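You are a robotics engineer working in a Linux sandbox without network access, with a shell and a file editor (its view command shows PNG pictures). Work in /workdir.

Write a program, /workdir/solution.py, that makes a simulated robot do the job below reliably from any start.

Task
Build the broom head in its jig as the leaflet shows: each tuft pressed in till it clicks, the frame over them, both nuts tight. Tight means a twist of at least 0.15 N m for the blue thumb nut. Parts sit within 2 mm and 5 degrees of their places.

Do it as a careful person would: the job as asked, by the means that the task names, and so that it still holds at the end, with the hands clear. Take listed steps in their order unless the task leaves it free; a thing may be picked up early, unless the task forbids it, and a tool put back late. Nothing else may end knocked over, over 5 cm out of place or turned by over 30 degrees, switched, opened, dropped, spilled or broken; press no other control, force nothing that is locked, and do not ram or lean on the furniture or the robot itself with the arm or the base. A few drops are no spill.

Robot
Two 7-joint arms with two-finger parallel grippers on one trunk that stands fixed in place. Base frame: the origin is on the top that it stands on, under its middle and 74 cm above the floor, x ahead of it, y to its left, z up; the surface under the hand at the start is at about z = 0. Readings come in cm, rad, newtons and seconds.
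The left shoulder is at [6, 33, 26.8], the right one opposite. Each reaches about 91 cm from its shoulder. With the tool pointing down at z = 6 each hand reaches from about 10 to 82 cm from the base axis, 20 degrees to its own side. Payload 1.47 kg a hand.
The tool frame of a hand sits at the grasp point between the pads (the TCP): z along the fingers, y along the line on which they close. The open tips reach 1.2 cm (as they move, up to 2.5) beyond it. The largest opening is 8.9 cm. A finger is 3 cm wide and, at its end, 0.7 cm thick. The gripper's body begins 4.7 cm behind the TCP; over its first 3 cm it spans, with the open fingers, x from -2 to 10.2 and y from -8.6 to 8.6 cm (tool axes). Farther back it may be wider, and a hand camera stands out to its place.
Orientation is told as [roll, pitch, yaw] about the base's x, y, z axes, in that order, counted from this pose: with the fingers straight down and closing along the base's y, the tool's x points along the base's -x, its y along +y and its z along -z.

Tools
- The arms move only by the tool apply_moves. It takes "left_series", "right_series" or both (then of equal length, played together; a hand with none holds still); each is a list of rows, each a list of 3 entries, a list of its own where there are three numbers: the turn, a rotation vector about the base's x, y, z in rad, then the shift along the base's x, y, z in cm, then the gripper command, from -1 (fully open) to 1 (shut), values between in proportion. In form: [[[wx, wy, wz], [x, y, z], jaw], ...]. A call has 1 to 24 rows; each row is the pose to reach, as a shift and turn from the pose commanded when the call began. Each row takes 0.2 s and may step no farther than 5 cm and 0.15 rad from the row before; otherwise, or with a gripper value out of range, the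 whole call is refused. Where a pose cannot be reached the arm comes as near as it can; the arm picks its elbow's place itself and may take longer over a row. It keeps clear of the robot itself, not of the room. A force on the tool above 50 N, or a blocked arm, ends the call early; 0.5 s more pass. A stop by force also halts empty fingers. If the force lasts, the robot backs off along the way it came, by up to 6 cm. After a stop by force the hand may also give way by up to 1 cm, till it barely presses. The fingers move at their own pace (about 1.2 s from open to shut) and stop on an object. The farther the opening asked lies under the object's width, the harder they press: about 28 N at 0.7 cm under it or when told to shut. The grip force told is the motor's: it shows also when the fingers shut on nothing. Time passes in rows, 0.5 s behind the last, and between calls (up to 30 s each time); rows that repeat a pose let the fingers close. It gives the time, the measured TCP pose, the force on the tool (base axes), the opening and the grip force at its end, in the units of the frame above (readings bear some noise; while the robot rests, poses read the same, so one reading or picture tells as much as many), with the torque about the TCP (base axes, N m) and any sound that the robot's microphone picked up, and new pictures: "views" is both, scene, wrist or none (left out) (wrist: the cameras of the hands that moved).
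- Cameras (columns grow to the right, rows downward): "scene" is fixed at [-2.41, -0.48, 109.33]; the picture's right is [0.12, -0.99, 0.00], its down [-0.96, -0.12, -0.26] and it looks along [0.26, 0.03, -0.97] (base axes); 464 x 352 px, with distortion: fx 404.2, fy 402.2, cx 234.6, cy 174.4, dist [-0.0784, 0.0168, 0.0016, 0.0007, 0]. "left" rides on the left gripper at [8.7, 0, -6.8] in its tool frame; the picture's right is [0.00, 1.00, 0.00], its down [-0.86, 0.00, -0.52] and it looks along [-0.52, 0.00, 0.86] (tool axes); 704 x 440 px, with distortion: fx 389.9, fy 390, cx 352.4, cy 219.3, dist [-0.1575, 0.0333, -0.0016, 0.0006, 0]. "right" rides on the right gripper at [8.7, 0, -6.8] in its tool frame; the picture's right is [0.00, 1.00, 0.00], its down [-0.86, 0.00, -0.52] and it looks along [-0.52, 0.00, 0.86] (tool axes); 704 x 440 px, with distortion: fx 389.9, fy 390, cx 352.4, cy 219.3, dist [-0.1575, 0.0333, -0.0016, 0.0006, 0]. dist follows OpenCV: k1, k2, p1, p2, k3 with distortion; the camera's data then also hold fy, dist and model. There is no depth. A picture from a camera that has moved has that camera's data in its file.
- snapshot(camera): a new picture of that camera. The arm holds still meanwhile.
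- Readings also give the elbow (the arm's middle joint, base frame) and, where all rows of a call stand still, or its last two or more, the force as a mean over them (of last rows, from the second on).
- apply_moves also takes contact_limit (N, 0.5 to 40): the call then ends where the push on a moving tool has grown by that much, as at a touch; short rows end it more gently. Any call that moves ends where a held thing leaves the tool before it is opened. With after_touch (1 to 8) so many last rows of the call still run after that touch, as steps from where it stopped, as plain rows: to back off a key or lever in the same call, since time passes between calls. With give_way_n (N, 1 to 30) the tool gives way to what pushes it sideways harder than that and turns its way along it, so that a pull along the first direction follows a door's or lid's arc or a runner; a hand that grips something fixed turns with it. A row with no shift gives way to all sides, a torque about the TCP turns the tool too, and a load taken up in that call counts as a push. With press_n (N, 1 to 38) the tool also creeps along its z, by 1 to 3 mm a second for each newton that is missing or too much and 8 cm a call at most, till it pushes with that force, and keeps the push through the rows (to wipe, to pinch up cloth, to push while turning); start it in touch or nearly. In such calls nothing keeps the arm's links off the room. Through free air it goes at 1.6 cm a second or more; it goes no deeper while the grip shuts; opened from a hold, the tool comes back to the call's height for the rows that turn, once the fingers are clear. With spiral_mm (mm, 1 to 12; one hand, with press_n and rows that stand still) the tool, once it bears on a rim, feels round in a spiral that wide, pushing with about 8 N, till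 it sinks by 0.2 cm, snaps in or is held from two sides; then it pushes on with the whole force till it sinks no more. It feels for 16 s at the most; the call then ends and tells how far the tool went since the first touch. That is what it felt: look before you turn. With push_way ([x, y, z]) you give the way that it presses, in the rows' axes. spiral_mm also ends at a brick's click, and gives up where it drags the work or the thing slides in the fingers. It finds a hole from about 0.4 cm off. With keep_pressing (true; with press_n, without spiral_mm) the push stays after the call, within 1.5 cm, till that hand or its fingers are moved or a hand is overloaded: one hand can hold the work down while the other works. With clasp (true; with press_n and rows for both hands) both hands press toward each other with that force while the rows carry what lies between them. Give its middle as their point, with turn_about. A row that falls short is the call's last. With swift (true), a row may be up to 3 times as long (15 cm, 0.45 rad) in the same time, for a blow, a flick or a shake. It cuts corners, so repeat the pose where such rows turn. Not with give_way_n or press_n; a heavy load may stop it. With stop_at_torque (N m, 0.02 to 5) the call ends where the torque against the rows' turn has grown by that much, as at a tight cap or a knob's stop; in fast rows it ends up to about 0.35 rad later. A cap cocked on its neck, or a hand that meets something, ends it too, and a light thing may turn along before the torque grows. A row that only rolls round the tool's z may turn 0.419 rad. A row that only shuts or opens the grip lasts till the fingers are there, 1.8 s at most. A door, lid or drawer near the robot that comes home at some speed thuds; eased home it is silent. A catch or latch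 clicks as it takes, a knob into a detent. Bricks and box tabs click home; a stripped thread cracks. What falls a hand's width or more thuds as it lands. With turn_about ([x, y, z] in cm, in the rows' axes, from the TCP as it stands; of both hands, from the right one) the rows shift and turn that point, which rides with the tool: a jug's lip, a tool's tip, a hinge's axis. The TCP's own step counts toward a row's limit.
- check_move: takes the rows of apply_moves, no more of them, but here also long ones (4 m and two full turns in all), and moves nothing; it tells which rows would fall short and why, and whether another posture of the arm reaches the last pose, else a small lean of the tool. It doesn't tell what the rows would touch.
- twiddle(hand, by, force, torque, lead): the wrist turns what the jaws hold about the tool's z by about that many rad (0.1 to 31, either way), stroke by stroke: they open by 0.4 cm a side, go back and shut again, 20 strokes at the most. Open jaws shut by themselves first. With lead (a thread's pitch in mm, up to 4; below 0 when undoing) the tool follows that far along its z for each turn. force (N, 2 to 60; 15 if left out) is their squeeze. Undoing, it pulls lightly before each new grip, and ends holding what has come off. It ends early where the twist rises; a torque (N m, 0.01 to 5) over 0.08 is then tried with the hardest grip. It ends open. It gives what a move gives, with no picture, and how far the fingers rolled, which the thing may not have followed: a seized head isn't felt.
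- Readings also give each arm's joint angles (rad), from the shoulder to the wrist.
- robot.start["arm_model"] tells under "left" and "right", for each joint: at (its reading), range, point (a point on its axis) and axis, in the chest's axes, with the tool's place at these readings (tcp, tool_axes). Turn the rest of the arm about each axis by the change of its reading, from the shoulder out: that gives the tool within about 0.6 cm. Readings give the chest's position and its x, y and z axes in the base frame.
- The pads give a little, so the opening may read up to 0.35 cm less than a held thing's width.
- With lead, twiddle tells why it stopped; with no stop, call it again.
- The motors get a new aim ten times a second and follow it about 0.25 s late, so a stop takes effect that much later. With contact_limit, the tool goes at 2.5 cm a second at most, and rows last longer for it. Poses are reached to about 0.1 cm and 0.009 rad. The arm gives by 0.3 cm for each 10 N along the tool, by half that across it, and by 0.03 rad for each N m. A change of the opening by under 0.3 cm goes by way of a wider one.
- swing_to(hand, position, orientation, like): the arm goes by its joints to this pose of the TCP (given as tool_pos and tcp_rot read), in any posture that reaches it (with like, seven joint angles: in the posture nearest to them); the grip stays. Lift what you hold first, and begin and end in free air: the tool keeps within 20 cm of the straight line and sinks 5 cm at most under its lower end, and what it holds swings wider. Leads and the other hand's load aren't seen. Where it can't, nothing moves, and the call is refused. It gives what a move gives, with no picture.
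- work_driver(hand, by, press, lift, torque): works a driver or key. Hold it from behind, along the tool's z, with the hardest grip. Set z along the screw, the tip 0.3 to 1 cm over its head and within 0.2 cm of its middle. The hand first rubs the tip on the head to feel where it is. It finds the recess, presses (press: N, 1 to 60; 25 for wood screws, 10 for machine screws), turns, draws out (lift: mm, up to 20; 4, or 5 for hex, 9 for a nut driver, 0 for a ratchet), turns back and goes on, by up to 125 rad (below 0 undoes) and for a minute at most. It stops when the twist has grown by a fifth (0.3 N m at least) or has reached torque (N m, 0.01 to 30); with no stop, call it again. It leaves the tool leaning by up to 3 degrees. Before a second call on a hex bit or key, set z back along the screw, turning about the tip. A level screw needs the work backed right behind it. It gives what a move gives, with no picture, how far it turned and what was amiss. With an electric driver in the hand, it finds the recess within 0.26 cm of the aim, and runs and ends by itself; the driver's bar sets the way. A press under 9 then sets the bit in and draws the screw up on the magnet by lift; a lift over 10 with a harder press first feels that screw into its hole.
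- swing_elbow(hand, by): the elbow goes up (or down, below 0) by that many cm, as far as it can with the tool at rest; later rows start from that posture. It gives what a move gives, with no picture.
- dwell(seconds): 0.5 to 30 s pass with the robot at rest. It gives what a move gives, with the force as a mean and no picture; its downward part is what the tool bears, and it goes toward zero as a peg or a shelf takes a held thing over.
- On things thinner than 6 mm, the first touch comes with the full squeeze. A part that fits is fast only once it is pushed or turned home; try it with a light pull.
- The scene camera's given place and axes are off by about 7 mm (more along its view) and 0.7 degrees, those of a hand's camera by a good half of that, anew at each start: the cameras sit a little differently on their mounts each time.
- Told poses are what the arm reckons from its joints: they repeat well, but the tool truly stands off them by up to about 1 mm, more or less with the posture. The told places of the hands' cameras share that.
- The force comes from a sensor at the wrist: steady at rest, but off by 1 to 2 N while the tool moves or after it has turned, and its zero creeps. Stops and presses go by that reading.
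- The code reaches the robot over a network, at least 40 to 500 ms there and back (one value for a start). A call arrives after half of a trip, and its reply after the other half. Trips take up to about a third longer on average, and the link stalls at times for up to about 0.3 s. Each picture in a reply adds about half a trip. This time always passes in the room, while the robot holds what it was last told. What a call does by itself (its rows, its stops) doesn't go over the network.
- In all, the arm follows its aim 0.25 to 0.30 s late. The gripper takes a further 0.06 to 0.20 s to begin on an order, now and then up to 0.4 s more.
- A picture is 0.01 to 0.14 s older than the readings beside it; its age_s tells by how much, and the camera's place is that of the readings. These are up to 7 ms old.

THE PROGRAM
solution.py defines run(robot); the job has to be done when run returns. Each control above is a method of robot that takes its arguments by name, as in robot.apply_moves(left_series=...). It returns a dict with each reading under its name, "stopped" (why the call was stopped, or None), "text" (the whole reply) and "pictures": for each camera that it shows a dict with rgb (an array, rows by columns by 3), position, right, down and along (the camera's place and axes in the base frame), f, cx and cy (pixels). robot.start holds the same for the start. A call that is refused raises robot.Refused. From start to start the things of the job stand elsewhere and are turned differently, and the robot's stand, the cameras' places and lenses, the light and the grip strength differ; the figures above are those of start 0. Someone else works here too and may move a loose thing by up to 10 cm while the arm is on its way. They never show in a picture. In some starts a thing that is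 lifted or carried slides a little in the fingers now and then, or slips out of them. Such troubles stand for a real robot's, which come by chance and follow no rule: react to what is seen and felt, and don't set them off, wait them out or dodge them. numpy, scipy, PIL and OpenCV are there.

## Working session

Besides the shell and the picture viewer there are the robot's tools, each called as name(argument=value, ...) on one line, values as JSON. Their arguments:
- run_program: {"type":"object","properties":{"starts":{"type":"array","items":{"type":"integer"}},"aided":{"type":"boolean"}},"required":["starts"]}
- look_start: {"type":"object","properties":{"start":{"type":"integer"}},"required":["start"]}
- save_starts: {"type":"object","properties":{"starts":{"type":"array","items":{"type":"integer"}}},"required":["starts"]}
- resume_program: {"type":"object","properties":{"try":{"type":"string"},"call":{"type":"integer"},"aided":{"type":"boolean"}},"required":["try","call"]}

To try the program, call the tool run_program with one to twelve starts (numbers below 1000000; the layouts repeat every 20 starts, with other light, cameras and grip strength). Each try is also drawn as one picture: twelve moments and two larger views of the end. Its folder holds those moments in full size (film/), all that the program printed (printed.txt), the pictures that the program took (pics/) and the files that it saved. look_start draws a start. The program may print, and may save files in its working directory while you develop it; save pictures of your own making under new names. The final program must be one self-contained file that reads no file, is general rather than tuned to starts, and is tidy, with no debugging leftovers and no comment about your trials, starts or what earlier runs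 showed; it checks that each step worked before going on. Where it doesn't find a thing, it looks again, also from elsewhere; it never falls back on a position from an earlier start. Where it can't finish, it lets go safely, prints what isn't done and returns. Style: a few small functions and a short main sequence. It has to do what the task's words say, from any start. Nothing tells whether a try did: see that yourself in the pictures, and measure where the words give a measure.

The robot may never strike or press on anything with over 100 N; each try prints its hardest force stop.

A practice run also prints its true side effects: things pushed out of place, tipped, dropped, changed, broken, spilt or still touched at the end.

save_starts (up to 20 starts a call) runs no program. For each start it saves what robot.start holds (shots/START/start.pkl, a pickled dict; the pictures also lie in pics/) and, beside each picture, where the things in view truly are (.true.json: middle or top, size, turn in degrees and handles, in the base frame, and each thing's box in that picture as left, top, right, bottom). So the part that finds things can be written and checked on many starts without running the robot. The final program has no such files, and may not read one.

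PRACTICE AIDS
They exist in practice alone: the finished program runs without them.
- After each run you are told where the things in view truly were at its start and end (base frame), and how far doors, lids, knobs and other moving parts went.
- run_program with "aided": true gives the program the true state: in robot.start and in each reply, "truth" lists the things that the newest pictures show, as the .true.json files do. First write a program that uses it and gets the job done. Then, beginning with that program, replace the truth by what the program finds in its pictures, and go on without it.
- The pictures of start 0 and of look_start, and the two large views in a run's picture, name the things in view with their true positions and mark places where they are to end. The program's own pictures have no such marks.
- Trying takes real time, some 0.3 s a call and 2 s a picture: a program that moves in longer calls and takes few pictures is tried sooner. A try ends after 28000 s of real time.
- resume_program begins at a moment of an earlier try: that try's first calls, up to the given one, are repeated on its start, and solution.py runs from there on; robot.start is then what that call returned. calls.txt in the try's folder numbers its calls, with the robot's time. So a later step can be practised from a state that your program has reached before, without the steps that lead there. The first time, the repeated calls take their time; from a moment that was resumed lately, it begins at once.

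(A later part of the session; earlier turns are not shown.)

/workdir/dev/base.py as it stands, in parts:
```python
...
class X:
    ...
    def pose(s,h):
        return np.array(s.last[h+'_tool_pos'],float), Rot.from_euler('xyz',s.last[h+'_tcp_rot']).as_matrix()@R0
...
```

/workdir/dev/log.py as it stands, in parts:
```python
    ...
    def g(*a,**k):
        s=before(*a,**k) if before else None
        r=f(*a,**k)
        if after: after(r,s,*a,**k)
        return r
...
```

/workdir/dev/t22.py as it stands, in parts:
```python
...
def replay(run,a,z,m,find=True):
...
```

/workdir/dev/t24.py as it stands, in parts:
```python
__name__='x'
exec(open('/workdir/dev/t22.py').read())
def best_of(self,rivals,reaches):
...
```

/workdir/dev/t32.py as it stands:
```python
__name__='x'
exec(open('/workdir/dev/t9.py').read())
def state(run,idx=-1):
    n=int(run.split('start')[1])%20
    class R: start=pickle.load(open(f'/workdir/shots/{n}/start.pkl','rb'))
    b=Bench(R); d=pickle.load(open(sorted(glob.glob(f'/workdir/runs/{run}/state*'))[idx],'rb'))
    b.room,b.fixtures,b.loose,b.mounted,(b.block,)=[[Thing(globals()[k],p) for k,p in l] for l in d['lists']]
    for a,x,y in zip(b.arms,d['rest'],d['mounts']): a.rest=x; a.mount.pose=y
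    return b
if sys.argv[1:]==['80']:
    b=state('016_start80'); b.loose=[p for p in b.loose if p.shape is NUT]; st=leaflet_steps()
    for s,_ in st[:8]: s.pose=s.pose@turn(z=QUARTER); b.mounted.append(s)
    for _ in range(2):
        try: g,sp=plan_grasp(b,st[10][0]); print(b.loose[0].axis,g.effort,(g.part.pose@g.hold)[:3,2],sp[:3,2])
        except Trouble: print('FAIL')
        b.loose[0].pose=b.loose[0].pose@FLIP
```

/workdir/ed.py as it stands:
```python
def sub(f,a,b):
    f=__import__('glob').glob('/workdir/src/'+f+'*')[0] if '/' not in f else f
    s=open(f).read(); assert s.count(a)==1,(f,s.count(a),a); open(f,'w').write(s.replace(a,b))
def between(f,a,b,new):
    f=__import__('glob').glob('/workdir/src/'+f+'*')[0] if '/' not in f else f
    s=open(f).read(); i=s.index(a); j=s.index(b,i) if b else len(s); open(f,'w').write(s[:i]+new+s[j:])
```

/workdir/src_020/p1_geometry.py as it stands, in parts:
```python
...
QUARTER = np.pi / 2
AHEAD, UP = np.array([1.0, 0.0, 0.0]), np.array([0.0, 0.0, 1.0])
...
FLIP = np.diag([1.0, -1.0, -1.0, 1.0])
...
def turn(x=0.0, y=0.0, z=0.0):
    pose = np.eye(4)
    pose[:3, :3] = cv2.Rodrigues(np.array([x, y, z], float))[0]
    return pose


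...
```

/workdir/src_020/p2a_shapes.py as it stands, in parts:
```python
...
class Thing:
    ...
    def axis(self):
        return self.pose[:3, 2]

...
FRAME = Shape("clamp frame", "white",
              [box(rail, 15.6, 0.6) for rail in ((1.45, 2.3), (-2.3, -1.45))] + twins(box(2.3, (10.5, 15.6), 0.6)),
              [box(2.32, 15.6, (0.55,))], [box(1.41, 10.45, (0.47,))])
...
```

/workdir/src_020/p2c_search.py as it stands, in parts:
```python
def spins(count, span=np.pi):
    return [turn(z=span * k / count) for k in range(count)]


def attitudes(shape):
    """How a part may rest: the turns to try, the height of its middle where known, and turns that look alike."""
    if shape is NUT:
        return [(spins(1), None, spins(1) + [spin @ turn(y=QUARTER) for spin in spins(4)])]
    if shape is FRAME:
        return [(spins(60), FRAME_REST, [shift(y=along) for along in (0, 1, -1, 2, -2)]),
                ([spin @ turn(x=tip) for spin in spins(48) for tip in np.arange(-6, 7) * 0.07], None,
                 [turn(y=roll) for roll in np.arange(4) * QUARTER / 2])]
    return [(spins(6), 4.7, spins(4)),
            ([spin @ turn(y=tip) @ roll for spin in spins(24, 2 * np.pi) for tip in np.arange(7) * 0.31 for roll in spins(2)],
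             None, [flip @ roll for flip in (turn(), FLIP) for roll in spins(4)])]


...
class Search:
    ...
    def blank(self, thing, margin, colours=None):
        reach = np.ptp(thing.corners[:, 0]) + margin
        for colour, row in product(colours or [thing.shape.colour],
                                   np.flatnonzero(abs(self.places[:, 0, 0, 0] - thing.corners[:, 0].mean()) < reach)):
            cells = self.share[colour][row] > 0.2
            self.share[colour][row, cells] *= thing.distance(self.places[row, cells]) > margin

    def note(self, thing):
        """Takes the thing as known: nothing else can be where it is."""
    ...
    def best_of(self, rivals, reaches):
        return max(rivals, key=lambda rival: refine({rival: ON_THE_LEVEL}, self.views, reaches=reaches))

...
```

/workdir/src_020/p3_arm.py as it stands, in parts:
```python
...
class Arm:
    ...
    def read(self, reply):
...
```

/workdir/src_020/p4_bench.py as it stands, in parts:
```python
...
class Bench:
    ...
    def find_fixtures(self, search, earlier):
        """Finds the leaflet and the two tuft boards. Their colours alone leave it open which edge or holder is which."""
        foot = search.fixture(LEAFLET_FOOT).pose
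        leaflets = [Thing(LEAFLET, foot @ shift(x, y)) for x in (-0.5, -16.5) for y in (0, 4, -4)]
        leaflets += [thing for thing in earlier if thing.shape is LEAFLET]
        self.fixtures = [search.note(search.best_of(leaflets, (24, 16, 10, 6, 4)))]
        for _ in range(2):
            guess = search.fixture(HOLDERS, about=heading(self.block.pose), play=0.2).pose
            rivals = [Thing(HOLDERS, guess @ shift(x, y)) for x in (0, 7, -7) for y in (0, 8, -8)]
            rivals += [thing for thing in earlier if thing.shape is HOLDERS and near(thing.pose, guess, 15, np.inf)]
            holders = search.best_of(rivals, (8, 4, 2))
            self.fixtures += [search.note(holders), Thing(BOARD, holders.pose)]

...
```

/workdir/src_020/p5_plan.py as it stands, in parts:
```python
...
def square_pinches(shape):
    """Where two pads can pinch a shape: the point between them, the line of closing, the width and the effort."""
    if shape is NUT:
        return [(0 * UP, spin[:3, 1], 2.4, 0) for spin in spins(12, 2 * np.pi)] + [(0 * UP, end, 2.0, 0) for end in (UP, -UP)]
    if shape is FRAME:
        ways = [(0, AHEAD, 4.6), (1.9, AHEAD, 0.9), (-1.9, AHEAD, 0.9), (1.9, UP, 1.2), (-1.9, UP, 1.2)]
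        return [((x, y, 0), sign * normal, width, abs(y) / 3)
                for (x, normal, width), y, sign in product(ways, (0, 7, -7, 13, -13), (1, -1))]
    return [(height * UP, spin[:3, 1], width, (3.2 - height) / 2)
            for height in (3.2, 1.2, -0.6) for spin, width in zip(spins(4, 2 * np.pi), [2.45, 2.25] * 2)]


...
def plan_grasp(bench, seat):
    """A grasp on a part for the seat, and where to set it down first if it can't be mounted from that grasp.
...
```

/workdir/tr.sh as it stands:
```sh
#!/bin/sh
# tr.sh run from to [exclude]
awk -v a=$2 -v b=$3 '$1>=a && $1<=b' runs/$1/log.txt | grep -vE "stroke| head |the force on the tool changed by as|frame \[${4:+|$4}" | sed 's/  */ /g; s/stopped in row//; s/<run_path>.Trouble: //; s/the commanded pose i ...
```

```bash
cd /workdir && ./tr.sh 020_start102 1133 1280 "" 170 | head -20; ./tr.sh 020_start115 585 800 "" 170 | head -24; ./tr.sh 020_start110 504 640 "" 170 | head -14; ls runs/020_start102 | grep -v pkl; cat dev/t29.py; cat dev/t22.py
```

```text
1135 1717 TROUBLE v178 [0.87] forced drop: the held thing left the tool ['mount', 'lower', 'feel_in', 'bring', 'travel', '_sw']
1204 1805 SURVEY v179-194 block [39.49 -4.88] err [-0.11 0.12 -6.7 ] tilt 0/0 dyaw 0 loose 3 mounted 8
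1204 1805 * thumb nut [ 47.8 -38.91 1.9 ] err [0. 0.09 0. ] tilt 0/0 dyaw -3
1204 1805 * thumb nut [21.48 25.25 1. ] err [-0.02 0.15 0. ] tilt 0/0 dyaw -39
1204 1805 TROUBLE v194 [0.84] none is in sight and in reach ['mount', 'fetch', 'plan_grasp']
1272 1918 SURVEY v195-210 block [39.54 -4.89] loose 3 mounted 8
1272 1918 * thumb nut [21.48 25.23 1. ] err [-0.02 0.13 0. ] tilt 0/0 dyaw 37
1272 1918 * thumb nut [ 47.81 -38.91 1.9 ] err [0.01 0.09 0. ] tilt 0/0 dyaw 37
1272 1918 TROUBLE v210 [0.81] none is in sight and in reach ['mount', 'fetch', 'plan_grasp']
 586 916 . r thud [35.4, -5.0, 27.0] [-0.4, -0.1, -0.1]
 587 918 TROUBLE v89 [0.84] forced drop: the held thing left the tool ['mount', 'lower', 'feel_in', 'bring', 'travel', '_sw']
 656 1005 SURVEY v90-105 block [39.41 -5. ] err [-0.09 -0. -6.7 ] tilt 0/0 dyaw 0 loose 3 mounted 8
 656 1005 * thumb nut [ 22.34 -29.57 1. ] err [-0.06 0.03 0. ] tilt 0/0 dyaw 35
 656 1005 * thumb nut [23.89 19.44 1. ] err [-0.01 0.04 -0. ] tilt 0/0 dyaw 13
 663 1046 TROUBLE v106 [0.04] it is no longer where it was ['mount', 'fetch', 'take']
 731 1129 SURVEY v107-122 block [39.47 -5.01] loose 3 mounted 8
 731 1129 * thumb nut [23.88 19.4 1. ] err [-0.02 -0. 0. ] tilt 0/0 dyaw -32
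 731 1129 * thumb nut [ 22.35 -29.58 1. ] err [-0.05 0.02 0. ] tilt 0/0 dyaw -45
 731 1129 TROUBLE v122 [0.88] none is in sight and in reach ['mount', 'fetch', 'plan_grasp']
 799 1243 SURVEY v123-138 block [39.44 -5.02] err [-0.06 -0.02 -6.7 ] tilt 0/0 dyaw -0 loose 3 mounted 8
 799 1243 * thumb nut [ 22.33 -29.58 1. ] err [-0.07 0.02 0. ] tilt 0/0 dyaw 12
 799 1243 * thumb nut [23.89 19.43 1. ] err [-0.01 0.03 0. ] tilt 0/0 dyaw -34
 799 1243 TROUBLE v138 [0.83] none is in sight and in reach ['mount', 'fetch', 'plan_grasp']
 506 762 TROUBLE v72 [0.85] forced drop: the held thing left the tool ['mount', 'lower', 'feel_in', 'bring', 'travel', '_sw']
 571 844 SURVEY v73-87 block [39.53 -4.94] loose 3 mounted 8
 571 844 * thumb nut [ 24.55 -33.28 1. ] err [-0.05 -0.08 -0. ] tilt 0/0 dyaw -30
 571 844 * thumb nut [47.3 35.12 1.48] err [-0.1 0.02 -0.02] tilt 28/27 dyaw 8
 571 844 TROUBLE v87 [0.9] none is in sight and in reach ['mount', 'fetch', 'plan_grasp']
 639 954 SURVEY v88-103 block [39.5 -4.93] err [-0.1 -0.03 -6.7 ] tilt 0/0 dyaw 0 loose 3 mounted 8
 639 954 * thumb nut [ 24.57 -33.26 1. ] err [-0.03 -0.06 0. ] tilt 0/0 dyaw 27
 639 954 * thumb nut [47.29 35.15 1.43] err [-0.11 0.05 -0.07] tilt 28/26 dyaw 11
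 639 954 TROUBLE v103 [0.88] none is in sight and in reach ['mount', 'fetch', 'plan_grasp']
calls.txt
film
film.png
log.txt
pics
printed.txt
solution.py
exec(open('/workdir/dev/off.py').read())
run=sys.argv[1]; ims=[]
for i in map(int,sys.argv[2:]):
    v=lv(run,i); im=np.ascontiguousarray(v.picture['rgb'][:,:,::-1]); cv2.putText(im,str(i),(5,25),0,.8,(0,255,0),2); ims.append(im)
    print(i,v.d['arm'],v.tool[:3,3],'z',v.tool[:3,2],'y',v.tool[:3,1],'w',v.d['width'],[(t['name'][:9],t['centre'],t.get('tilt')) for t in v.truth if 'block' in t['name']])
mont('m',ims,2)
exec(open('/workdir/dev/off.py').read())
import re,json
def surveys():
    out=[]
    for r in sorted(glob.glob('/workdir/runs/01[4-9]_*/log.txt')):
        run=r.split('/')[-2]; txt=open(r).read()
        for a,z,m in re.findall(r'SURVEY v(\d+)-(\d+).*mounted (\d+)',txt):
            if glob.glob(f'/workdir/runs/{run}/v{int(z)+1:03d}.pkl'): out.append((run,int(a),int(z),int(m)))
    return out
def replay(run,a,z,m,find=True):
    class R: start=pickle.load(open(f'/workdir/shots/{int(run.split("start")[1])%20}/start.pkl','rb'))
    b=Bench(R); V=[lv(run,i) for i in range(a+(a==1),z+1)]
    S=sorted(glob.glob(f'/workdir/runs/{run}/state*.pkl')); M=pickle.load(open(S[0],'rb'))['mounts']
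    for v in V: v.mount.pose=M[v.d['arm']=='right']
    n=lv(run,z+1); b.block=n.block; b.mounted=[Thing(globals()[k],p) for k,p in n.d['mounted']][:m]; b.place_room()
    T=list({(t['name'],tuple(np.round(t['centre']))):t for v in V for t in v.truth}.values())
    b.search=Search(V,(0,b.block.place[1]-69),b.block.place[:2]+[34,62],b.head()); b.seat=leaflet_steps()[m][0]
    if find: b.find_all(b.search,b.seat)
    return b,V,T
KEY={'yellow':'yellow br','black':'black br','blue':'nut','white':'frame'}
def report(b,T):
    out=[]
    for t in T:
        if 'leaflet' in t['name']:
            e=inverse(shift(*t['centre'][:2])@turn(z=np.radians(t['yaw']+90))@shift(-9.65))@b.fixtures[0].pose
            if abs(e[:2,3]).max()>.4: out.append('LEAF %.1f %.1f %.1f'%(e[0,3],e[1,3],np.degrees(heading(e))))
        elif 'board' in t['name']:
            d=min(np.linalg.norm((f.place-t['centre'])[:2]) for f in b.fixtures if f.shape is BOARD)
            if d>.5: out.append('BOARD %.1f'%d)
        elif any(k in t['name'] for k in KEY.values()) and t['centre'][2]<8:
            P=[p for p in b.loose if KEY[p.shape.colour] in t['name']]
            p=min(P,key=lambda p:np.linalg.norm(p.place-t['centre']),default=None)
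            d=99 if p is None else np.linalg.norm(p.place-t['centre']); dt=0 if p is None else abs(np.degrees(np.arccos(np.clip(p.axis[2],-1,1)))-t['tilt'])
            if d>.45 or (dt>10 and 'nut' not in t['name']): out.append(f"{t['name'][:6]} {t['centre']} t{t['tilt']} d{d:.1f} dt{dt:.0f}")
    return out
if __name__=='__main__':
    k=int(sys.argv[1]); S=[s for s in surveys() if s[3]<9 or '015' in s[0]]
    if len(sys.argv)>2: S=[s for s in S if f'{s[0][-2:]}:{s[1]}' in sys.argv[2:]]
    print(len(S))
    for s in S[k::2]:
        t0=time.time(); b,V,T=replay(*s); o=report(b,T)
        print(f'{s[0][-2:]}:{s[1]}','missing',11-s[3]-len(b.loose),'%.0fs'%(time.time()-t0),*o,flush=True)
```

```bash
cd /workdir && grep -h "\* clamp" runs/020_start102/log.txt | tail -6 | cut -c1-150; grep -h "\* clamp" runs/020_start115/log.txt | tail -7 | cut -c1-150;  grep -h "\* clamp" runs/020_start110/log.txt | tail -7 | cut -c1-150; python3 - <<'E'
import cv2,glob,numpy as np
ims=[]
for r in ('102','110','115'):
    f=sorted(glob.glob(f'/workdir/runs/020_start{r}/film/*'))
    print(f[-3:])
    im=cv2.imread(f[-1]); print(im.shape); ims.append(cv2.resize(im,(660,int(660*im.shape[0]/im.shape[1]))))
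cv2.imwrite('/workdir/v/m.png',np.hstack(ims))
E
```

```text
1204   1805        * clamp frame [11.51 -5.68  0.6 ] err [0.01 0.12 0.  ] tilt 180/0 dyaw 0
1272   1918        * clamp frame [11.49 -5.68  0.6 ] err [-0.01  0.12  0.  ] tilt 180/0 dyaw 0
1340   2030        * clamp frame [11.54 -5.67  0.6 ] err [ 0.04  0.13 -0.  ] tilt 180/0 dyaw 0
1404   2139        * clamp frame [11.53 -5.69  0.6 ] err [0.03 0.11 0.  ] tilt 180/0 dyaw 1
1472   2251        * clamp frame [11.5  -5.69  0.6 ] err [-0.    0.11  0.  ] tilt 180/0 dyaw 0
1540   2364        * clamp frame [11.5  -5.68  1.5 ] err [0.   0.12 0.9 ] tilt 180/0 dyaw 0
 656   1005        * clamp frame [57.02  4.29 15.28] err [28.02  9.29 10.18] tilt 90/41 dyaw -30
 731   1129        * clamp frame [ 54.86 -11.97   3.53] err [25.86 -6.97 -1.57] tilt 90/56 dyaw -3
 799   1243        * clamp frame [ 55.3  -12.06   2.38] err [26.3  -7.06 -2.72] tilt 90/44 dyaw -3
 863   1353        * clamp frame [61.21 -2.85 13.98] err [32.21  2.15  8.88] tilt 90/90 dyaw -3
 931   1465        * clamp frame [60.96 -2.83 14.53] err [31.96  2.17  9.43] tilt 90/84 dyaw -11
 999   1578        * clamp frame [61.92 -2.16 14.82] err [32.92  2.84  9.72] tilt 90/66 dyaw -2
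1067   1692        * clamp frame [ 55.26 -13.14   2.39] err [26.26 -8.14 -2.71] tilt 90/44 dyaw -3
 571    844        * clamp frame [33.52 -4.8   3.21] err [-0.08 -0.    0.01] tilt 158/22 dyaw 0
 639    954        * clamp frame [33.52 -4.78  3.22] err [-0.08  0.02  0.02] tilt 158/22 dyaw 0
 707   1064        * clamp frame [33.53 -4.78  3.23] err [-0.07  0.02  0.03] tilt 158/22 dyaw 0
 775   1175        * clamp frame [33.53 -4.77  3.21] err [-0.07  0.03  0.01] tilt 158/22 dyaw 0
 839   1284        * clamp frame [33.52 -4.8   3.22] err [-0.08 -0.    0.02] tilt 158/22 dyaw 0
 907   1393        * clamp frame [33.52 -4.79  3.22] err [-0.08  0.01  0.02] tilt 158/22 dyaw 0
 975   1505        * clamp frame [33.51 -4.79  3.24] err [-0.09  0.01  0.04] tilt 158/22 dyaw 0
['/workdir/runs/020_start102/film/09_1489s.png', '/workdir/runs/020_start102/film/10_2063s.png', '/workdir/runs/020_start102/film/11_2397s.png']
(400, 640, 3)
['/workdir/runs/020_start110/film/09_1096s.png', '/workdir/runs/020_start110/film/10_1282s.png', '/workdir/runs/020_start110/film/11_1539s.png']
(400, 640, 3)
['/workdir/runs/020_start115/film/09_1223s.png', '/workdir/runs/020_start115/film/10_1459s.png', '/workdir/runs/020_start115/film/11_1725s.png']
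(400, 640, 3)
```

View /workdir/v/m.png

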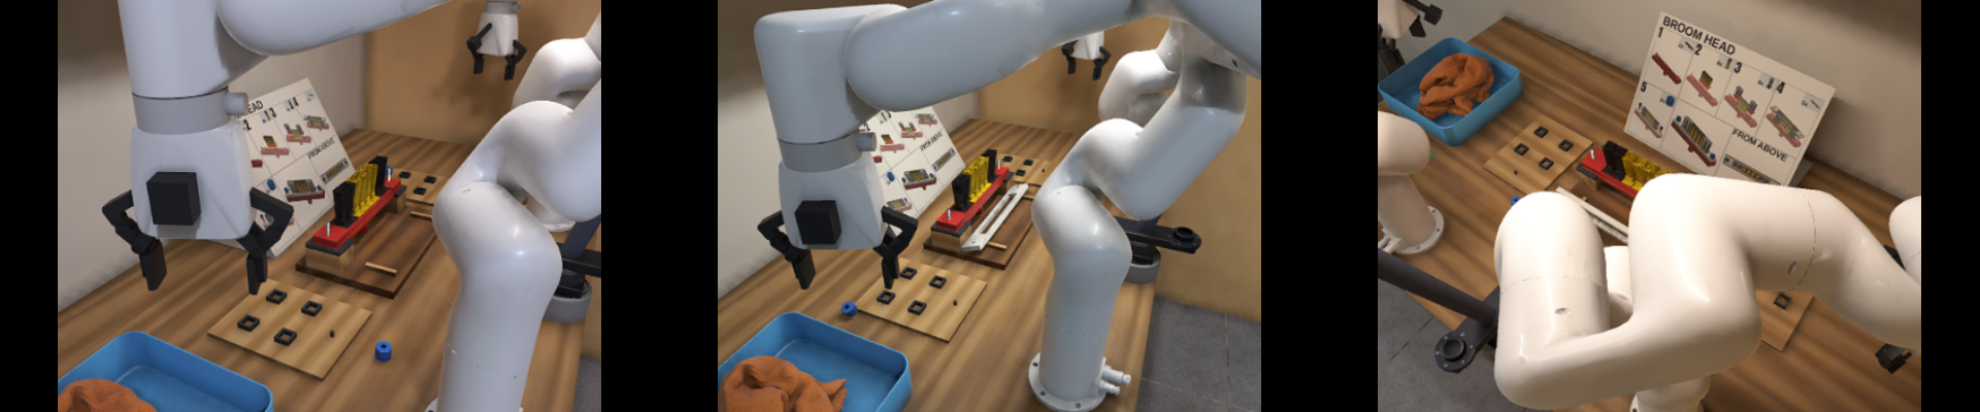

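```bash
cd /workdir && cat dev/off.py | head -50; cat dev/t35.py; cat par.sh; cat dev/t9.py
```

```text
import glob,pickle,sys,time,types
exec(''.join(open(f).read() for f in sorted(glob.glob('/workdir/src/p*.py'))))
np.set_printoptions(suppress=True,precision=2,linewidth=200)
FILES={int(f.split('start')[1].split('/')[0])%20:f for f in sorted(glob.glob('/workdir/runs/01[12]_*/views.pkl'))}
def load(n):
    V=pickle.load(open(FILES[n],'rb'))
    mounts={a:Thing(None,np.eye(4)) for a in('left','right')}
    views=[View(types.SimpleNamespace(mount=mounts[v['arm']],width=v['width'],pose=v['pose']),v['pic']) for v in V]
    T={(t['name'],tuple(t['centre'])):t for v in V for t in v['truth']}
    return views,mounts,list(T.values())
def tp(t): return shift(*t['centre'])@turn(z=np.radians(t['yaw']))
def draw(view,things,scale=2,crop=None,reach=3,hidden=None):
    im=cv2.resize(view.picture['rgb'][:,:,::-1],None,fx=scale,fy=scale,interpolation=cv2.INTER_CUBIC)
    P=[]
    for t in things:
        p,o,m=view.edges(t,reach,view.fingers if hidden is None else hidden)
        uv=(view.project(moved(t.pose,p))+.5)*scale-.5
        for q,mm in zip(uv,m): cv2.circle(im,tuple(np.round(q*8).astype(int)),8,(0,255,0) if abs(mm)<1 else (255,255,0) if np.isfinite(mm) else (255,0,255),-1,cv2.LINE_AA,3)
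    if crop:
        c=(view.project(things[0].place)+.5)*scale
        im=cv2.getRectSubPix(im,(crop,crop),tuple(map(float,np.round(c)+.5)))
    return im[::-1,::-1]
def mont(name,ims,cols):
    ims=list(ims)
    while len(ims)%cols: ims.append(ims[0]*0)
    cv2.imwrite('/workdir/v/'+name+'.png',np.vstack([np.hstack(ims[i:i+cols]) for i in range(0,len(ims),cols)]))
def calib(views,mounts,T):
    B=[t for t in T if 'block' in t['name']][0]['centre']
    block=Thing(BLOCK,shift(B[0]+.3,B[1]-.3,0)); frame=Thing(FRAME,shift(B[0]-9.5+.3,B[1]+.3,3.4))
    q=refine({block:ON_THE_LEVEL,frame:ON_THE_LEVEL,**{m:MOUNT_PLAY for m in mounts.values()}},views,reaches=(14,10,6,4,3,2))
    return block,frame,q,B
def lv(run,i):
    d=pickle.load(open(f'/workdir/runs/{run}/v{i:03d}.pkl' if not isinstance(i,str) else i,'rb'))
    pic={**d['pic'],'rgb':cv2.imdecode(d['pic']['rgb'],1)}
    v=View(types.SimpleNamespace(mount=Thing(None,d['mount']),width=d['width'],pose=d['pose']),pic); v.d=d; G=globals()
    v.tool=d['pose']; v.truth=d['truth'] or []
    if d['block'] is not None:
        v.block=Thing(BLOCK,d['block']); v.head=[Thing(G[k],d['block']@p) for k,p in d['mounted']]
    v.part=None; v.holds=False
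    if d['grasp']:
        k,p,hold,v.holds=d['grasp']; v.part=Thing(G[k],d['pose']@inverse(hold) if v.holds else p)
    return v
def true_of(v,th):
    key={'yellow':'yellow br','black':'black br','blue':'nut','white':'frame','red':'block'}[th.shape.colour]
    c=[t for t in v.truth if key in t['name']]
    return min(c,key=lambda t:np.linalg.norm(th.place-t['centre'])) if c else None
exec(open('/workdir/dev/t32.py').read())
for run in sys.argv[1:]:
  b=state(run,8); f=[p for p in b.loose if p.shape is FRAME][0]; seat=leaflet_steps()[8][0]
  for P in (shift(-7,1,3.4),shift(-6,-3,3.4),shift(8.5,2,.6),shift(-17,0,.6),shift(-5,0,3.9)@turn(y=QUARTER),shift(-16,3,2.3)@turn(y=QUARTER),shift(5.9,0,2.2),shift(-12,2,3.4)@turn(z=.3)):
    f.pose=b.block.pose@P; t0=time.time()
    try: g,sp=plan_grasp(b,seat); print(run,P[:3,3],g.arm.name,'w',g.width,'e%.1f'%g.effort,g.hold[:3,3],(f.pose@g.hold)[:3,2],sp is not None and sp[:3,2],end=' ')
    except Trouble: print(run,P[:3,3],'FAIL',end=' ')
    print('%.0fs'%(time.time()-t0),flush=True)
#!/bin/sh
export OMP_NUM_THREADS=1 OPENBLAS_NUM_THREADS=1
(timeout 1500 python3 -u $1 0 1 2 3 4 5 6 7 8 9 > /tmp/a.txt 2>&1 & timeout 1500 python3 -u $1 10 11 12 13 14 15 16 17 18 19 > /tmp/b.txt 2>&1; wait); cat /tmp/a.txt /tmp/b.txt | sed 's/  */ /g'
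exec(open('/workdir/dev/off.py').read())
import os
def bench_for(n,fresh=False):
    class R: start=pickle.load(open(f'/workdir/shots/{n}/start.pkl','rb'))
    b=Bench(R); views,mounts,T=load(n)
    for a in b.arms: a.mount=mounts[a.name]
    b.bring=lambda *a:None
    b.arms[0].look=lambda: views[0]
    b.look_round=lambda arm,l:[v for v in views if v.mount is arm.mount]
    f=f'/tmp/bench{n}.pkl'; N={k:v for k,v in globals().items() if isinstance(v,Shape) and k.isupper()}; I={v:k for k,v in N.items()}
    if fresh or not os.path.exists(f):
        b.survey(Thing(YELLOW_TUFT,shift(0,-1.3,11.2)@turn(z=QUARTER))); pickle.dump(([[(I[t.shape],t.pose) for t in L] for L in(b.room,b.fixtures,b.loose,[b.block])],[a.rest for a in b.arms],[a.mount.pose for a in b.arms]),open(f,'wb'))
    else:
        L,r,m=pickle.load(open(f,'rb')); b.room,b.fixtures,b.loose,(b.block,)=[[Thing(N.get(k,NUT),p) for k,p in l] for l in L]
        for a,x,y in zip(b.arms,r,m): a.rest=x; a.mount.pose=y
    return b,T
if __name__=='__main__':
  for n in map(int,sys.argv[1:]):
    t0=time.time(); b,T=bench_for(n); print('==',n,len(b.loose),b.block.place[:2].round(),'%.0fs'%(time.time()-t0),end=' '); M=[]
    for seat,_ in leaflet_steps():
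        sh=seat.shape
        for _ in range(3):
            t0=time.time()
            try: g,g_spot=plan_grasp(b,seat)
            except Trouble as e: M.append(('  FAIL',sh.name,[(p.place,p.pose[:3,2]) for p in b.loose if p.shape is sh])); break
            tool=g.part.pose@g.hold
            if g_spot is None: print('%s%.1f'%(g.arm.name[0],g.effort),end=' '); b.loose.remove(g.part); break
            M.append(('  ',sh.colour,g.arm.name[0],np.round(g.part.place),'tilt %.0f>%.0f tool %.0f>%.0f cam %.1f e %.1f'%(*np.degrees(np.arccos(np.clip([g.part.pose[2,2],g_spot[2,2],-tool[2,2],-(g_spot@g.hold)[2,2]],-1,1))),tool[2,0],g.effort),np.round(g_spot[:3,3]),'%.0fs'%(time.time()-t0)))
            g.part.pose=g_spot
            if sh is NUT and g_spot[2,2]>.8: g.part.pose=shift(*g_spot[:2,3],g.part.bottom+1)
            come_to_rest(g.part)
        if sh not in(NUT,FRAME): seat.pose=seat.pose@turn(z=QUARTER)
        b.mounted.append(seat)
    print('rss',__import__('resource').getrusage(0).ru_maxrss//1024)
    for m in M: print(*m)
```

```bash
cd /workdir && diff -r src src_020 && cat dev/t32.py && cat > dev/t40.py <<'E'
exec(open('/workdir/dev/t22.py').read().split("if __name__")[0])
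def frame_surveys():
    out=[]
    for r in sorted(glob.glob('/workdir/runs/020_*/log.txt')):
        run=r.split('/')[-2]; txt=open(r).read()
        S=[(run,int(a),int(z),int(m)) for a,z,m in re.findall(r'SURVEY v(\d+)-(\d+).*mounted (\d+)',txt) if m=='8' and glob.glob(f'/workdir/runs/{run}/v{int(z)+1:03d}.pkl')]
        out+=S[1:4]
    return out
if __name__=='__main__':
    k=int(sys.argv[1]); S=frame_surveys()
    if len(sys.argv)>2: S=[s for s in S if s[0][-3:] in sys.argv[2:]]
    for s in S[k::2]:
        t0=time.time(); b,V,T=replay(*s)
        t=[t for t in T if 'frame' in t['name']][0]; f=[p for p in b.loose if p.shape is FRAME]
        print(s[0][-3:],s[1],t['centre'],t['tilt'],t['yaw'],'->',f and (f[0].place-t['centre']),f and '%.0f'%np.degrees(np.arccos(np.clip(f[0].axis[2],-1,1))),'%.0fs'%(time.time()-t0),flush=True)
E
export OMP_NUM_THREADS=1 OPENBLAS_NUM_THREADS=1; (timeout 500 python3 dev/t40.py 0 >/tmp/a.txt 2>&1 & timeout 500 python3 dev/t40.py 1 >/tmp/b.txt 2>&1; wait); sort /tmp/a.txt /tmp/b.txt | head -50
```

```text
__name__='x'
exec(open('/workdir/dev/t9.py').read())
def state(run,idx=-1):
    n=int(run.split('start')[1])%20
    class R: start=pickle.load(open(f'/workdir/shots/{n}/start.pkl','rb'))
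    b=Bench(R); d=pickle.load(open(sorted(glob.glob(f'/workdir/runs/{run}/state*'))[idx],'rb'))
    b.room,b.fixtures,b.loose,b.mounted,(b.block,)=[[Thing(globals()[k],p) for k,p in l] for l in d['lists']]
    for a,x,y in zip(b.arms,d['rest'],d['mounts']): a.rest=x; a.mount.pose=y
    return b
if sys.argv[1:]==['80']:
    b=state('016_start80'); b.loose=[p for p in b.loose if p.shape is NUT]; st=leaflet_steps()
    for s,_ in st[:8]: s.pose=s.pose@turn(z=QUARTER); b.mounted.append(s)
    for _ in range(2):
        try: g,sp=plan_grasp(b,st[10][0]); print(b.loose[0].axis,g.effort,(g.part.pose@g.hold)[:3,2],sp[:3,2])
        except Trouble: print('FAIL')
        b.loose[0].pose=b.loose[0].pose@FLIP
101 111 [30.6, 5.0, 3.4] 0 -89.0 -> [ 0.01 -0.    0.  ] 0 18s
101 129 [29.9, 5.1, 3.4] 0 -90.0 -> [0.06 0.06 0.  ] 0 17s
102 145 [33.6, -5.1, 3.2] 22 -90.0 -> [-0.07  0.08  0.61] 0 23s
102 163 [30.1, -5.0, 3.4] 0 -90.0 -> [-0.09  0.06  0.  ] 0 14s
102 179 [11.5, -5.8, 0.6] 180 -98.0 -> [0.01 0.12 0.  ] 0 20s
106 114 [28.5, 10.0, 3.2] 22 -90.0 -> [-0.02 -0.02 -0.01] 22 21s
106 130 [28.5, 10.0, 3.2] 22 -90.0 -> [-0.01  0.01  0.59] 0 19s
106 147 [25.1, 10.0, 3.4] 0 -90.0 -> [-0.06 -0.02  0.  ] 0 13s
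107 200 [31.6, 15.0, 3.4] 0 -91.0 -> [ 0.08 -0.1   0.  ] 0 11s
107 217 [30.0, 15.2, 3.4] 0 -90.0 -> [ 0.11 -0.08  0.  ] 0 14s
108 140 [18.9, 7.2, 0.6] 0 -92.0 -> [-0.01 -0.    0.  ] 0 17s
110 104 [33.6, -4.8, 3.2] 158 -90.0 -> [-0.07  0.02  0.03] 22 17s
110 73 [33.6, -4.8, 3.2] 158 -90.0 -> [-0.08 -0.    0.01] 22 37s
110 88 [33.6, -4.8, 3.2] 158 -90.0 -> [-0.08  0.02  0.02] 22 42s
111 69 [30.8, 15.1, 3.4] 0 -88.0 -> [-0.11 -0.1   0.  ] 0 12s
111 87 [30.0, 14.9, 3.4] 0 -90.0 -> [-0.09 -0.02  0.  ] 0 14s
112 107 [30.4, 5.6, 3.4] 180 -90.0 -> [-0.1  -0.04  0.  ] 0 20s
115 107 [29.0, -5.0, 5.1] 90 -90.0 -> [25.86 -6.97 -1.57] 56 35s
115 123 [29.0, -5.0, 5.1] 90 -90.0 -> [30.2  -7.1   3.63] 56 32s
115 90 [29.0, -5.0, 5.1] 90 -90.0 -> [26.63  9.15 11.38] 41 33s
116 105 [31.9, 5.1, 3.4] 0 -90.0 -> [0.09 0.09 0.  ] 0 10s
116 123 [30.2, 5.2, 3.4] 0 -90.0 -> [0.01 0.04 0.  ] 0 10s
118 116 [30.0, -5.0, 3.4] 0 -90.0 -> [-0.   -0.05  0.  ] 0 11s
118 98 [31.1, -5.0, 3.4] 0 -89.0 -> [-0.02 -0.01  0.  ] 0 10s
119 102 [24.9, 0.0, 3.4] 0 -90.0 -> [-0.12  0.02  0.  ] 0 9s
119 84 [26.3, 0.0, 3.4] 0 -90.0 -> [-0.12 -0.    0.  ] 0 9s
```

```bash
cd /workdir && awk '$1>=964 && $1<=1133' runs/020_start102/log.txt | grep -v "nut" | sed 's/  */ /g' | cut -c1-150 | head -20; echo; grep -A22 "FORCED DROP" runs/020_start106/log.txt | grep -v nut | sed 's/  */ /g' | cut -c1-150 | head -20
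```

```text
 964 1434 . r thud stopped (right hand): the held thing left the tool; the commanded pose is now the measured one [30.04, -4.95, 26.99] [0.6, -0.4, -0
 964 1434 TROUBLE v144 [0.88] <run_path>.Trouble: the right hand did not get there. stopped (right hand): the held thing left the tool; the commanded 
1033 1525 head 0.73 [-0.03 0.02] 0.05 err [-0.08 0.12 -
1033 1525 SURVEY v145-160 block [39.52 -4.88] err [-0.08 0.12 -6.7 ] tilt 0/0 dyaw 0 loose 3 mounted 8
1033 1525 * clamp frame [33.53 -5.02 3.81] err [-0.07 0.08 0.61] tilt 22/0 dyaw 0
1033 1525 take right clamp frame [33.53 -5.02 3.81] tilt 0 tool 0 effort 11.6 room 0.9
1044 1576 taken v161 [0.38] w 0.91 err [0.08 0.19 0.21] tilt 4/0 dyaw -0
1044 1576 set_down [30.02 -4.88 3.4 ]
1049 1582 hold v162 0.31 0.43 2 d [-0. 0.05 0.34] [-0. 0. -0.1] err [-0. 0.15 -0.2 ] tilt 4/0 dyaw 0
1053 1590 . r None stopped in row 18 (right hand): the force on the tool changed by as much as was asked; the commanded pose now lies on the row's lin
1053 1590 touch (3.5, 3) z 5.36>3.26 xy [-0.03 -0.04] F [ 0. -0.1 -0.8] err [-0.08 0.13 -0.34] tilt 0/0 dyaw 0
1120 1680 head 0.67 [-0.01 -0.01] 0.05 
1120 1680 SURVEY v163-177 block [39.51 -4.89] loose 3 mounted 8
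1120 1680 * clamp frame [30.01 -4.94 3.4 ] err [-0.09 0.06 0. ] tilt 0/0 dyaw 0
1120 1680 take right clamp frame [30.01 -4.94 3.4 ] tilt 0 tool 0 effort 4.9 room 0.9
1131 1711 taken v178 [0.87] w 4.58 err [-0.05 0.07 0.03] tilt 0/0 dyaw 0
1133 1714 FORCED DROP clamp frame [-2.98 -0.02 26.97]

 753 1242 FORCED DROP clamp frame [-5.82 0.01 26.96]
 754 1243 . l thud [28.66, 10.06, 26.95] [0.2, 0.0, 0.1]
 755 1244 TROUBLE v113 [0.92] <run_path>.Trouble: forced drop: the held thing left the tool ['mount', 'lower', 'feel_in', 'bring', 'travel', '_sw']
 822 1333 head 0.72 [ 0.05 -0.01] 0.05 
 822 1333 SURVEY v114-129 block [34.51 10.05] loose 3 mounted 8
 822 1333 * clamp frame [28.48 9.98 3.19] err [-0.02 -0.02 -0.01] tilt 22/22 dyaw 0
 822 1333 TROUBLE v129 [0.8] <run_path>.Trouble: none is in sight and in reach ['mount', 'fetch', 'plan_grasp']
 886 1451 head 0.72 [-0.02 0.01] 0.05 err [-0.02 -0.04 -
 886 1451 SURVEY v130-144 block [34.48 10.06] err [-0.02 -0.04 -6.7 ] tilt 0/0 dyaw 0 loose 3 mounted 8
 886 1451 * clamp frame [28.49 10.01 3.79] err [-0.01 0.01 0.59] tilt 22/0 dyaw 0
 886 1451 take left clamp frame [28.49 10.01 3.79] tilt 0 tool 0 effort 12.1 room 0.9
 899 1503 taken v145 [0.34] w 0.88 err [0.04 0.01 0.06] tilt 2/0 dyaw -0
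 899 1503 set_down [24.98 10.05 3.4 ]
 904 1510 hold v146 0.73 0.76 1 d [-0.01 0.07 0.18] [-0.1 -0.1 -0.2] err [-0.02 -0.01 -0.09] tilt 2/0 dyaw 0
 908 1519 . l None stopped in row 17 (left hand): the force on the tool changed by as much as was asked; the commanded pose now lies on the row's line
 908 1519 touch (3.5, 3) z 5.46>3.28 xy [0.03 0.01] F [ 0. 0.2 -0.3] err [-0.08 0.05 -0.12] tilt 0/0 dyaw 0
 977 1621 head 0.72 [ 0.01 -0.01] 0.07 
 977 1621 SURVEY v147-162 block [34.49 10.05] loose 3 mounted 8
 977 1621 * clamp frame [25.04 9.98 3.4 ] err [-0.06 -0.02 0. ] tilt 0/0 dyaw 0
```

```bash
cd /workdir && python3 dev/t29.py 020_start110 73 74 75 76 >/dev/null && cp v/m.png v/m110.png && python3 dev/t29.py 020_start115 90 91 92 93 > /dev/null
```

```text
(no output)
```

View /workdir/v/m110.png

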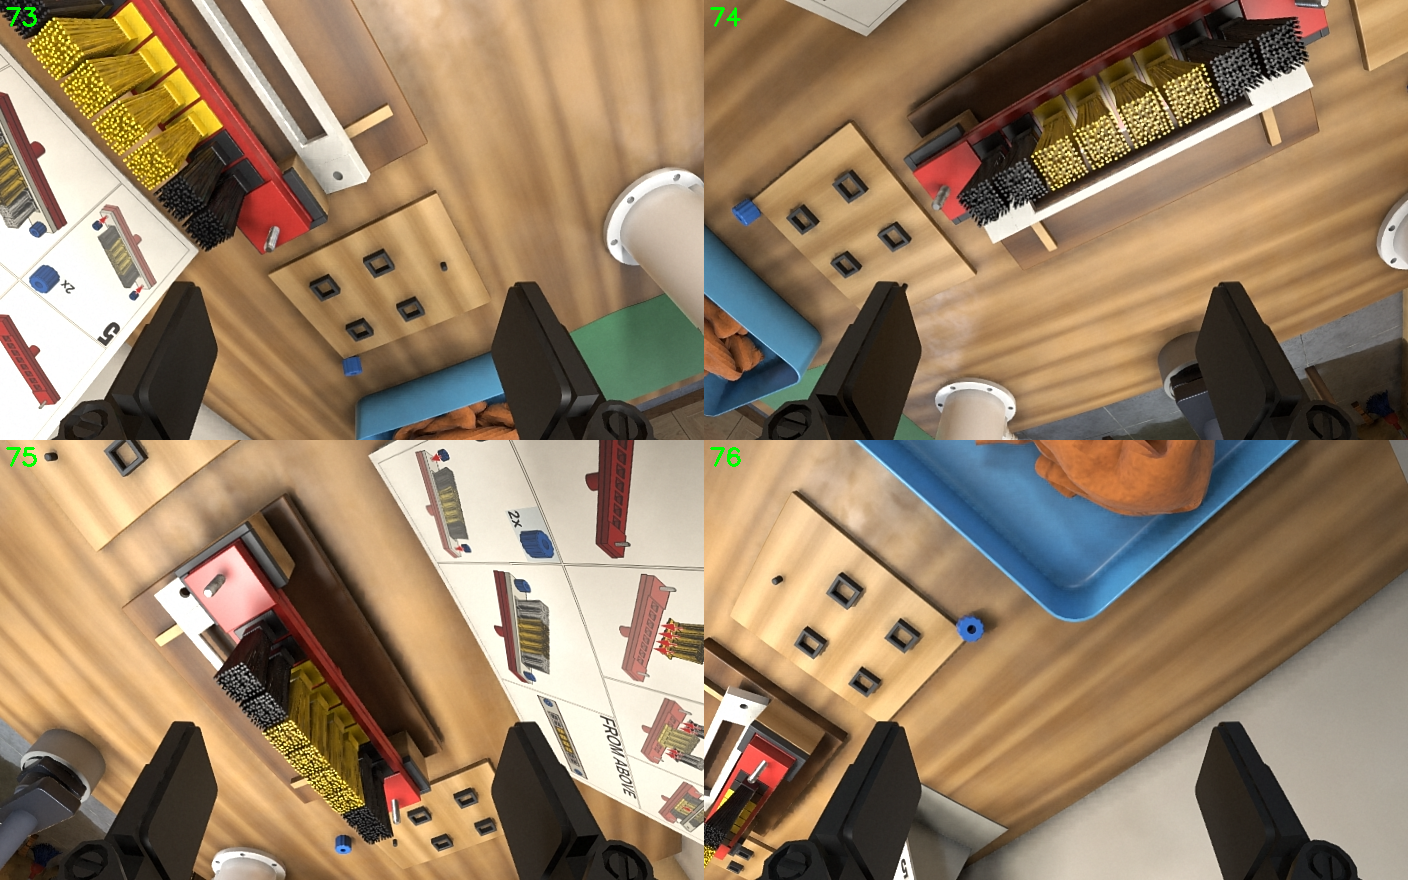

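View /workdir/v/m.png

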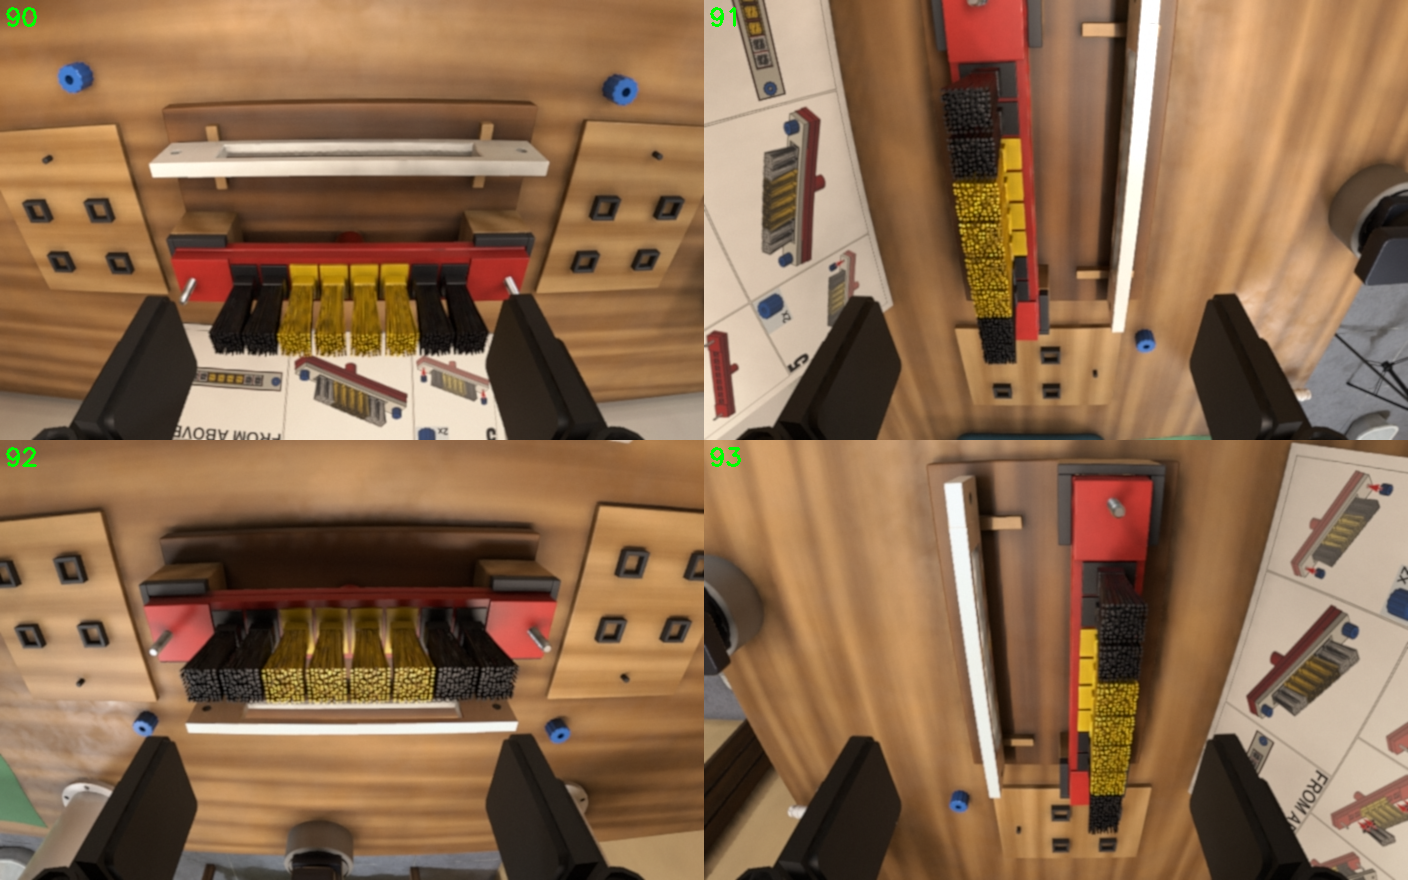

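```bash
cd /workdir && python3 - <<'E'
from ed import *
sub('p5','''        ways = [(0, AHEAD, 4.6), (1.9, AHEAD, 0.9), (-1.9, AHEAD, 0.9), (1.9, UP, 1.2), (-1.9, UP, 1.2)]
''','''        on_rail = [(UP, 1.2)] + [(turn(y=skew)[:3, 0], 0.9) for skew in (0, 0.5, -0.5)]
        ways = [(0, AHEAD, 4.6)] + [(x, *way) for way in on_rail for x in (1.9, -1.9)]
''')
sub('p4','''        self.fixtures = [search.note(search.best_of(leaflets, (24, 16, 10, 6, 4)))]
''','''        self.fixtures = [search.note(search.best_of(leaflets, (24, 16, 10, 6, 4)))]
        search.blank(self.fixtures[0], 1.5)
''')
sub('p2c','''                ([spin @ turn(x=tip) for spin in spins(48)''','''                ([spin @ turn(y=QUARTER) for spin in spins(48)], None, [turn(), FLIP]),
                ([spin @ turn(x=tip) for spin in spins(48)''')
E
cat >> dev/t40.py <<'E'
        t0=time.time()
        try: g,sp=plan_grasp(b,b.seat); print(s[0][-3:],s[1],'   plan',g.arm.name,'w',g.width,'e%.1f'%g.effort,g.hold[:3,3],(g.part.pose@g.hold)[:3,2],sp is not None and (sp[:3,2],(sp@g.hold)[:3,2]),'%.0fs'%(time.time()-t0),flush=True)
        except Trouble: print(s[0][-3:],s[1],'   NO PLAN','%.0fs'%(time.time()-t0),flush=True)
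E
export OMP_NUM_THREADS=1 OPENBLAS_NUM_THREADS=1; (timeout 560 python3 dev/t40.py 0 102 106 110 115 >/tmp/a.txt 2>&1 & timeout 560 python3 dev/t40.py 1 102 106 110 115 >/tmp/b.txt 2>&1; wait); sort /tmp/a.txt /tmp/b.txt | sed 's/  */ /g; s/array//g' | head -50
```

```text
102 145 NO PLAN 58s
102 145 [33.6, -5.1, 3.2] 22 -90.0 -> [-0.07 0.07 0. ] 22 28s
102 163 plan right w 4.6 e4.9 [0. 0. 2.] [-0. -0. -1.] False 0s
102 163 [30.1, -5.0, 3.4] 0 -90.0 -> [-0.09 0.06 0. ] 0 13s
102 179 NO PLAN 50s
102 179 [11.5, -5.8, 0.6] 180 -98.0 -> [0.01 0.12 0. ] 0 19s
106 114 NO PLAN 57s
106 114 [28.5, 10.0, 3.2] 22 -90.0 -> [-0.02 -0.02 -0.01] 22 23s
106 130 plan left w 0.9 e12.1 [1.9 1. 2.1] [ 0. 0. -1.] (([0., 0., 1.]), ([ 0., 0., -1.])) 49s
106 130 [28.5, 10.0, 3.2] 22 -90.0 -> [-0.01 0.01 0.59] 0 36s
106 147 plan left w 4.6 e5.6 [0. 0. 2.] [-0. 0. -1.] False 0s
106 147 [25.1, 10.0, 3.4] 0 -90.0 -> [-0.06 -0.02 0. ] 0 13s
110 104 NO PLAN 39s
110 104 [33.6, -4.8, 3.2] 158 -90.0 -> [26.41 9.93 11.76] 83 44s
110 73 NO PLAN 79s
110 73 [33.6, -4.8, 3.2] 158 -90.0 -> [-0.08 -0. 0.01] 22 70s
110 88 NO PLAN 88s
110 88 [33.6, -4.8, 3.2] 158 -90.0 -> [-0.08 0.02 0.02] 22 59s
115 107 NO PLAN 0s
115 107 [29.0, -5.0, 5.1] 90 -90.0 -> [] [] 56s
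115 123 plan right w 1.2 e2.1 [-2.7 -0. 0. ] [ 0.01 -0. -1. ] (([0.91, 0. , 0.41]), ([ 0.41, 0. , -0.91])) 19s
115 123 [29.0, -5.0, 5.1] 90 -90.0 -> [-0.09 -0.01 -0.06] 90 57s
115 90 plan right w 1.2 e2.5 [-2.69 0.1 0. ] [ 0.06 -0.13 -0.99] (([0.91, 0. , 0.41]), ([ 0.4 , -0.13, -0.9 ])) 20s
115 90 [29.0, -5.0, 5.1] 90 -90.0 -> [ 0.02 0.08 -0.06] 86 26s
```

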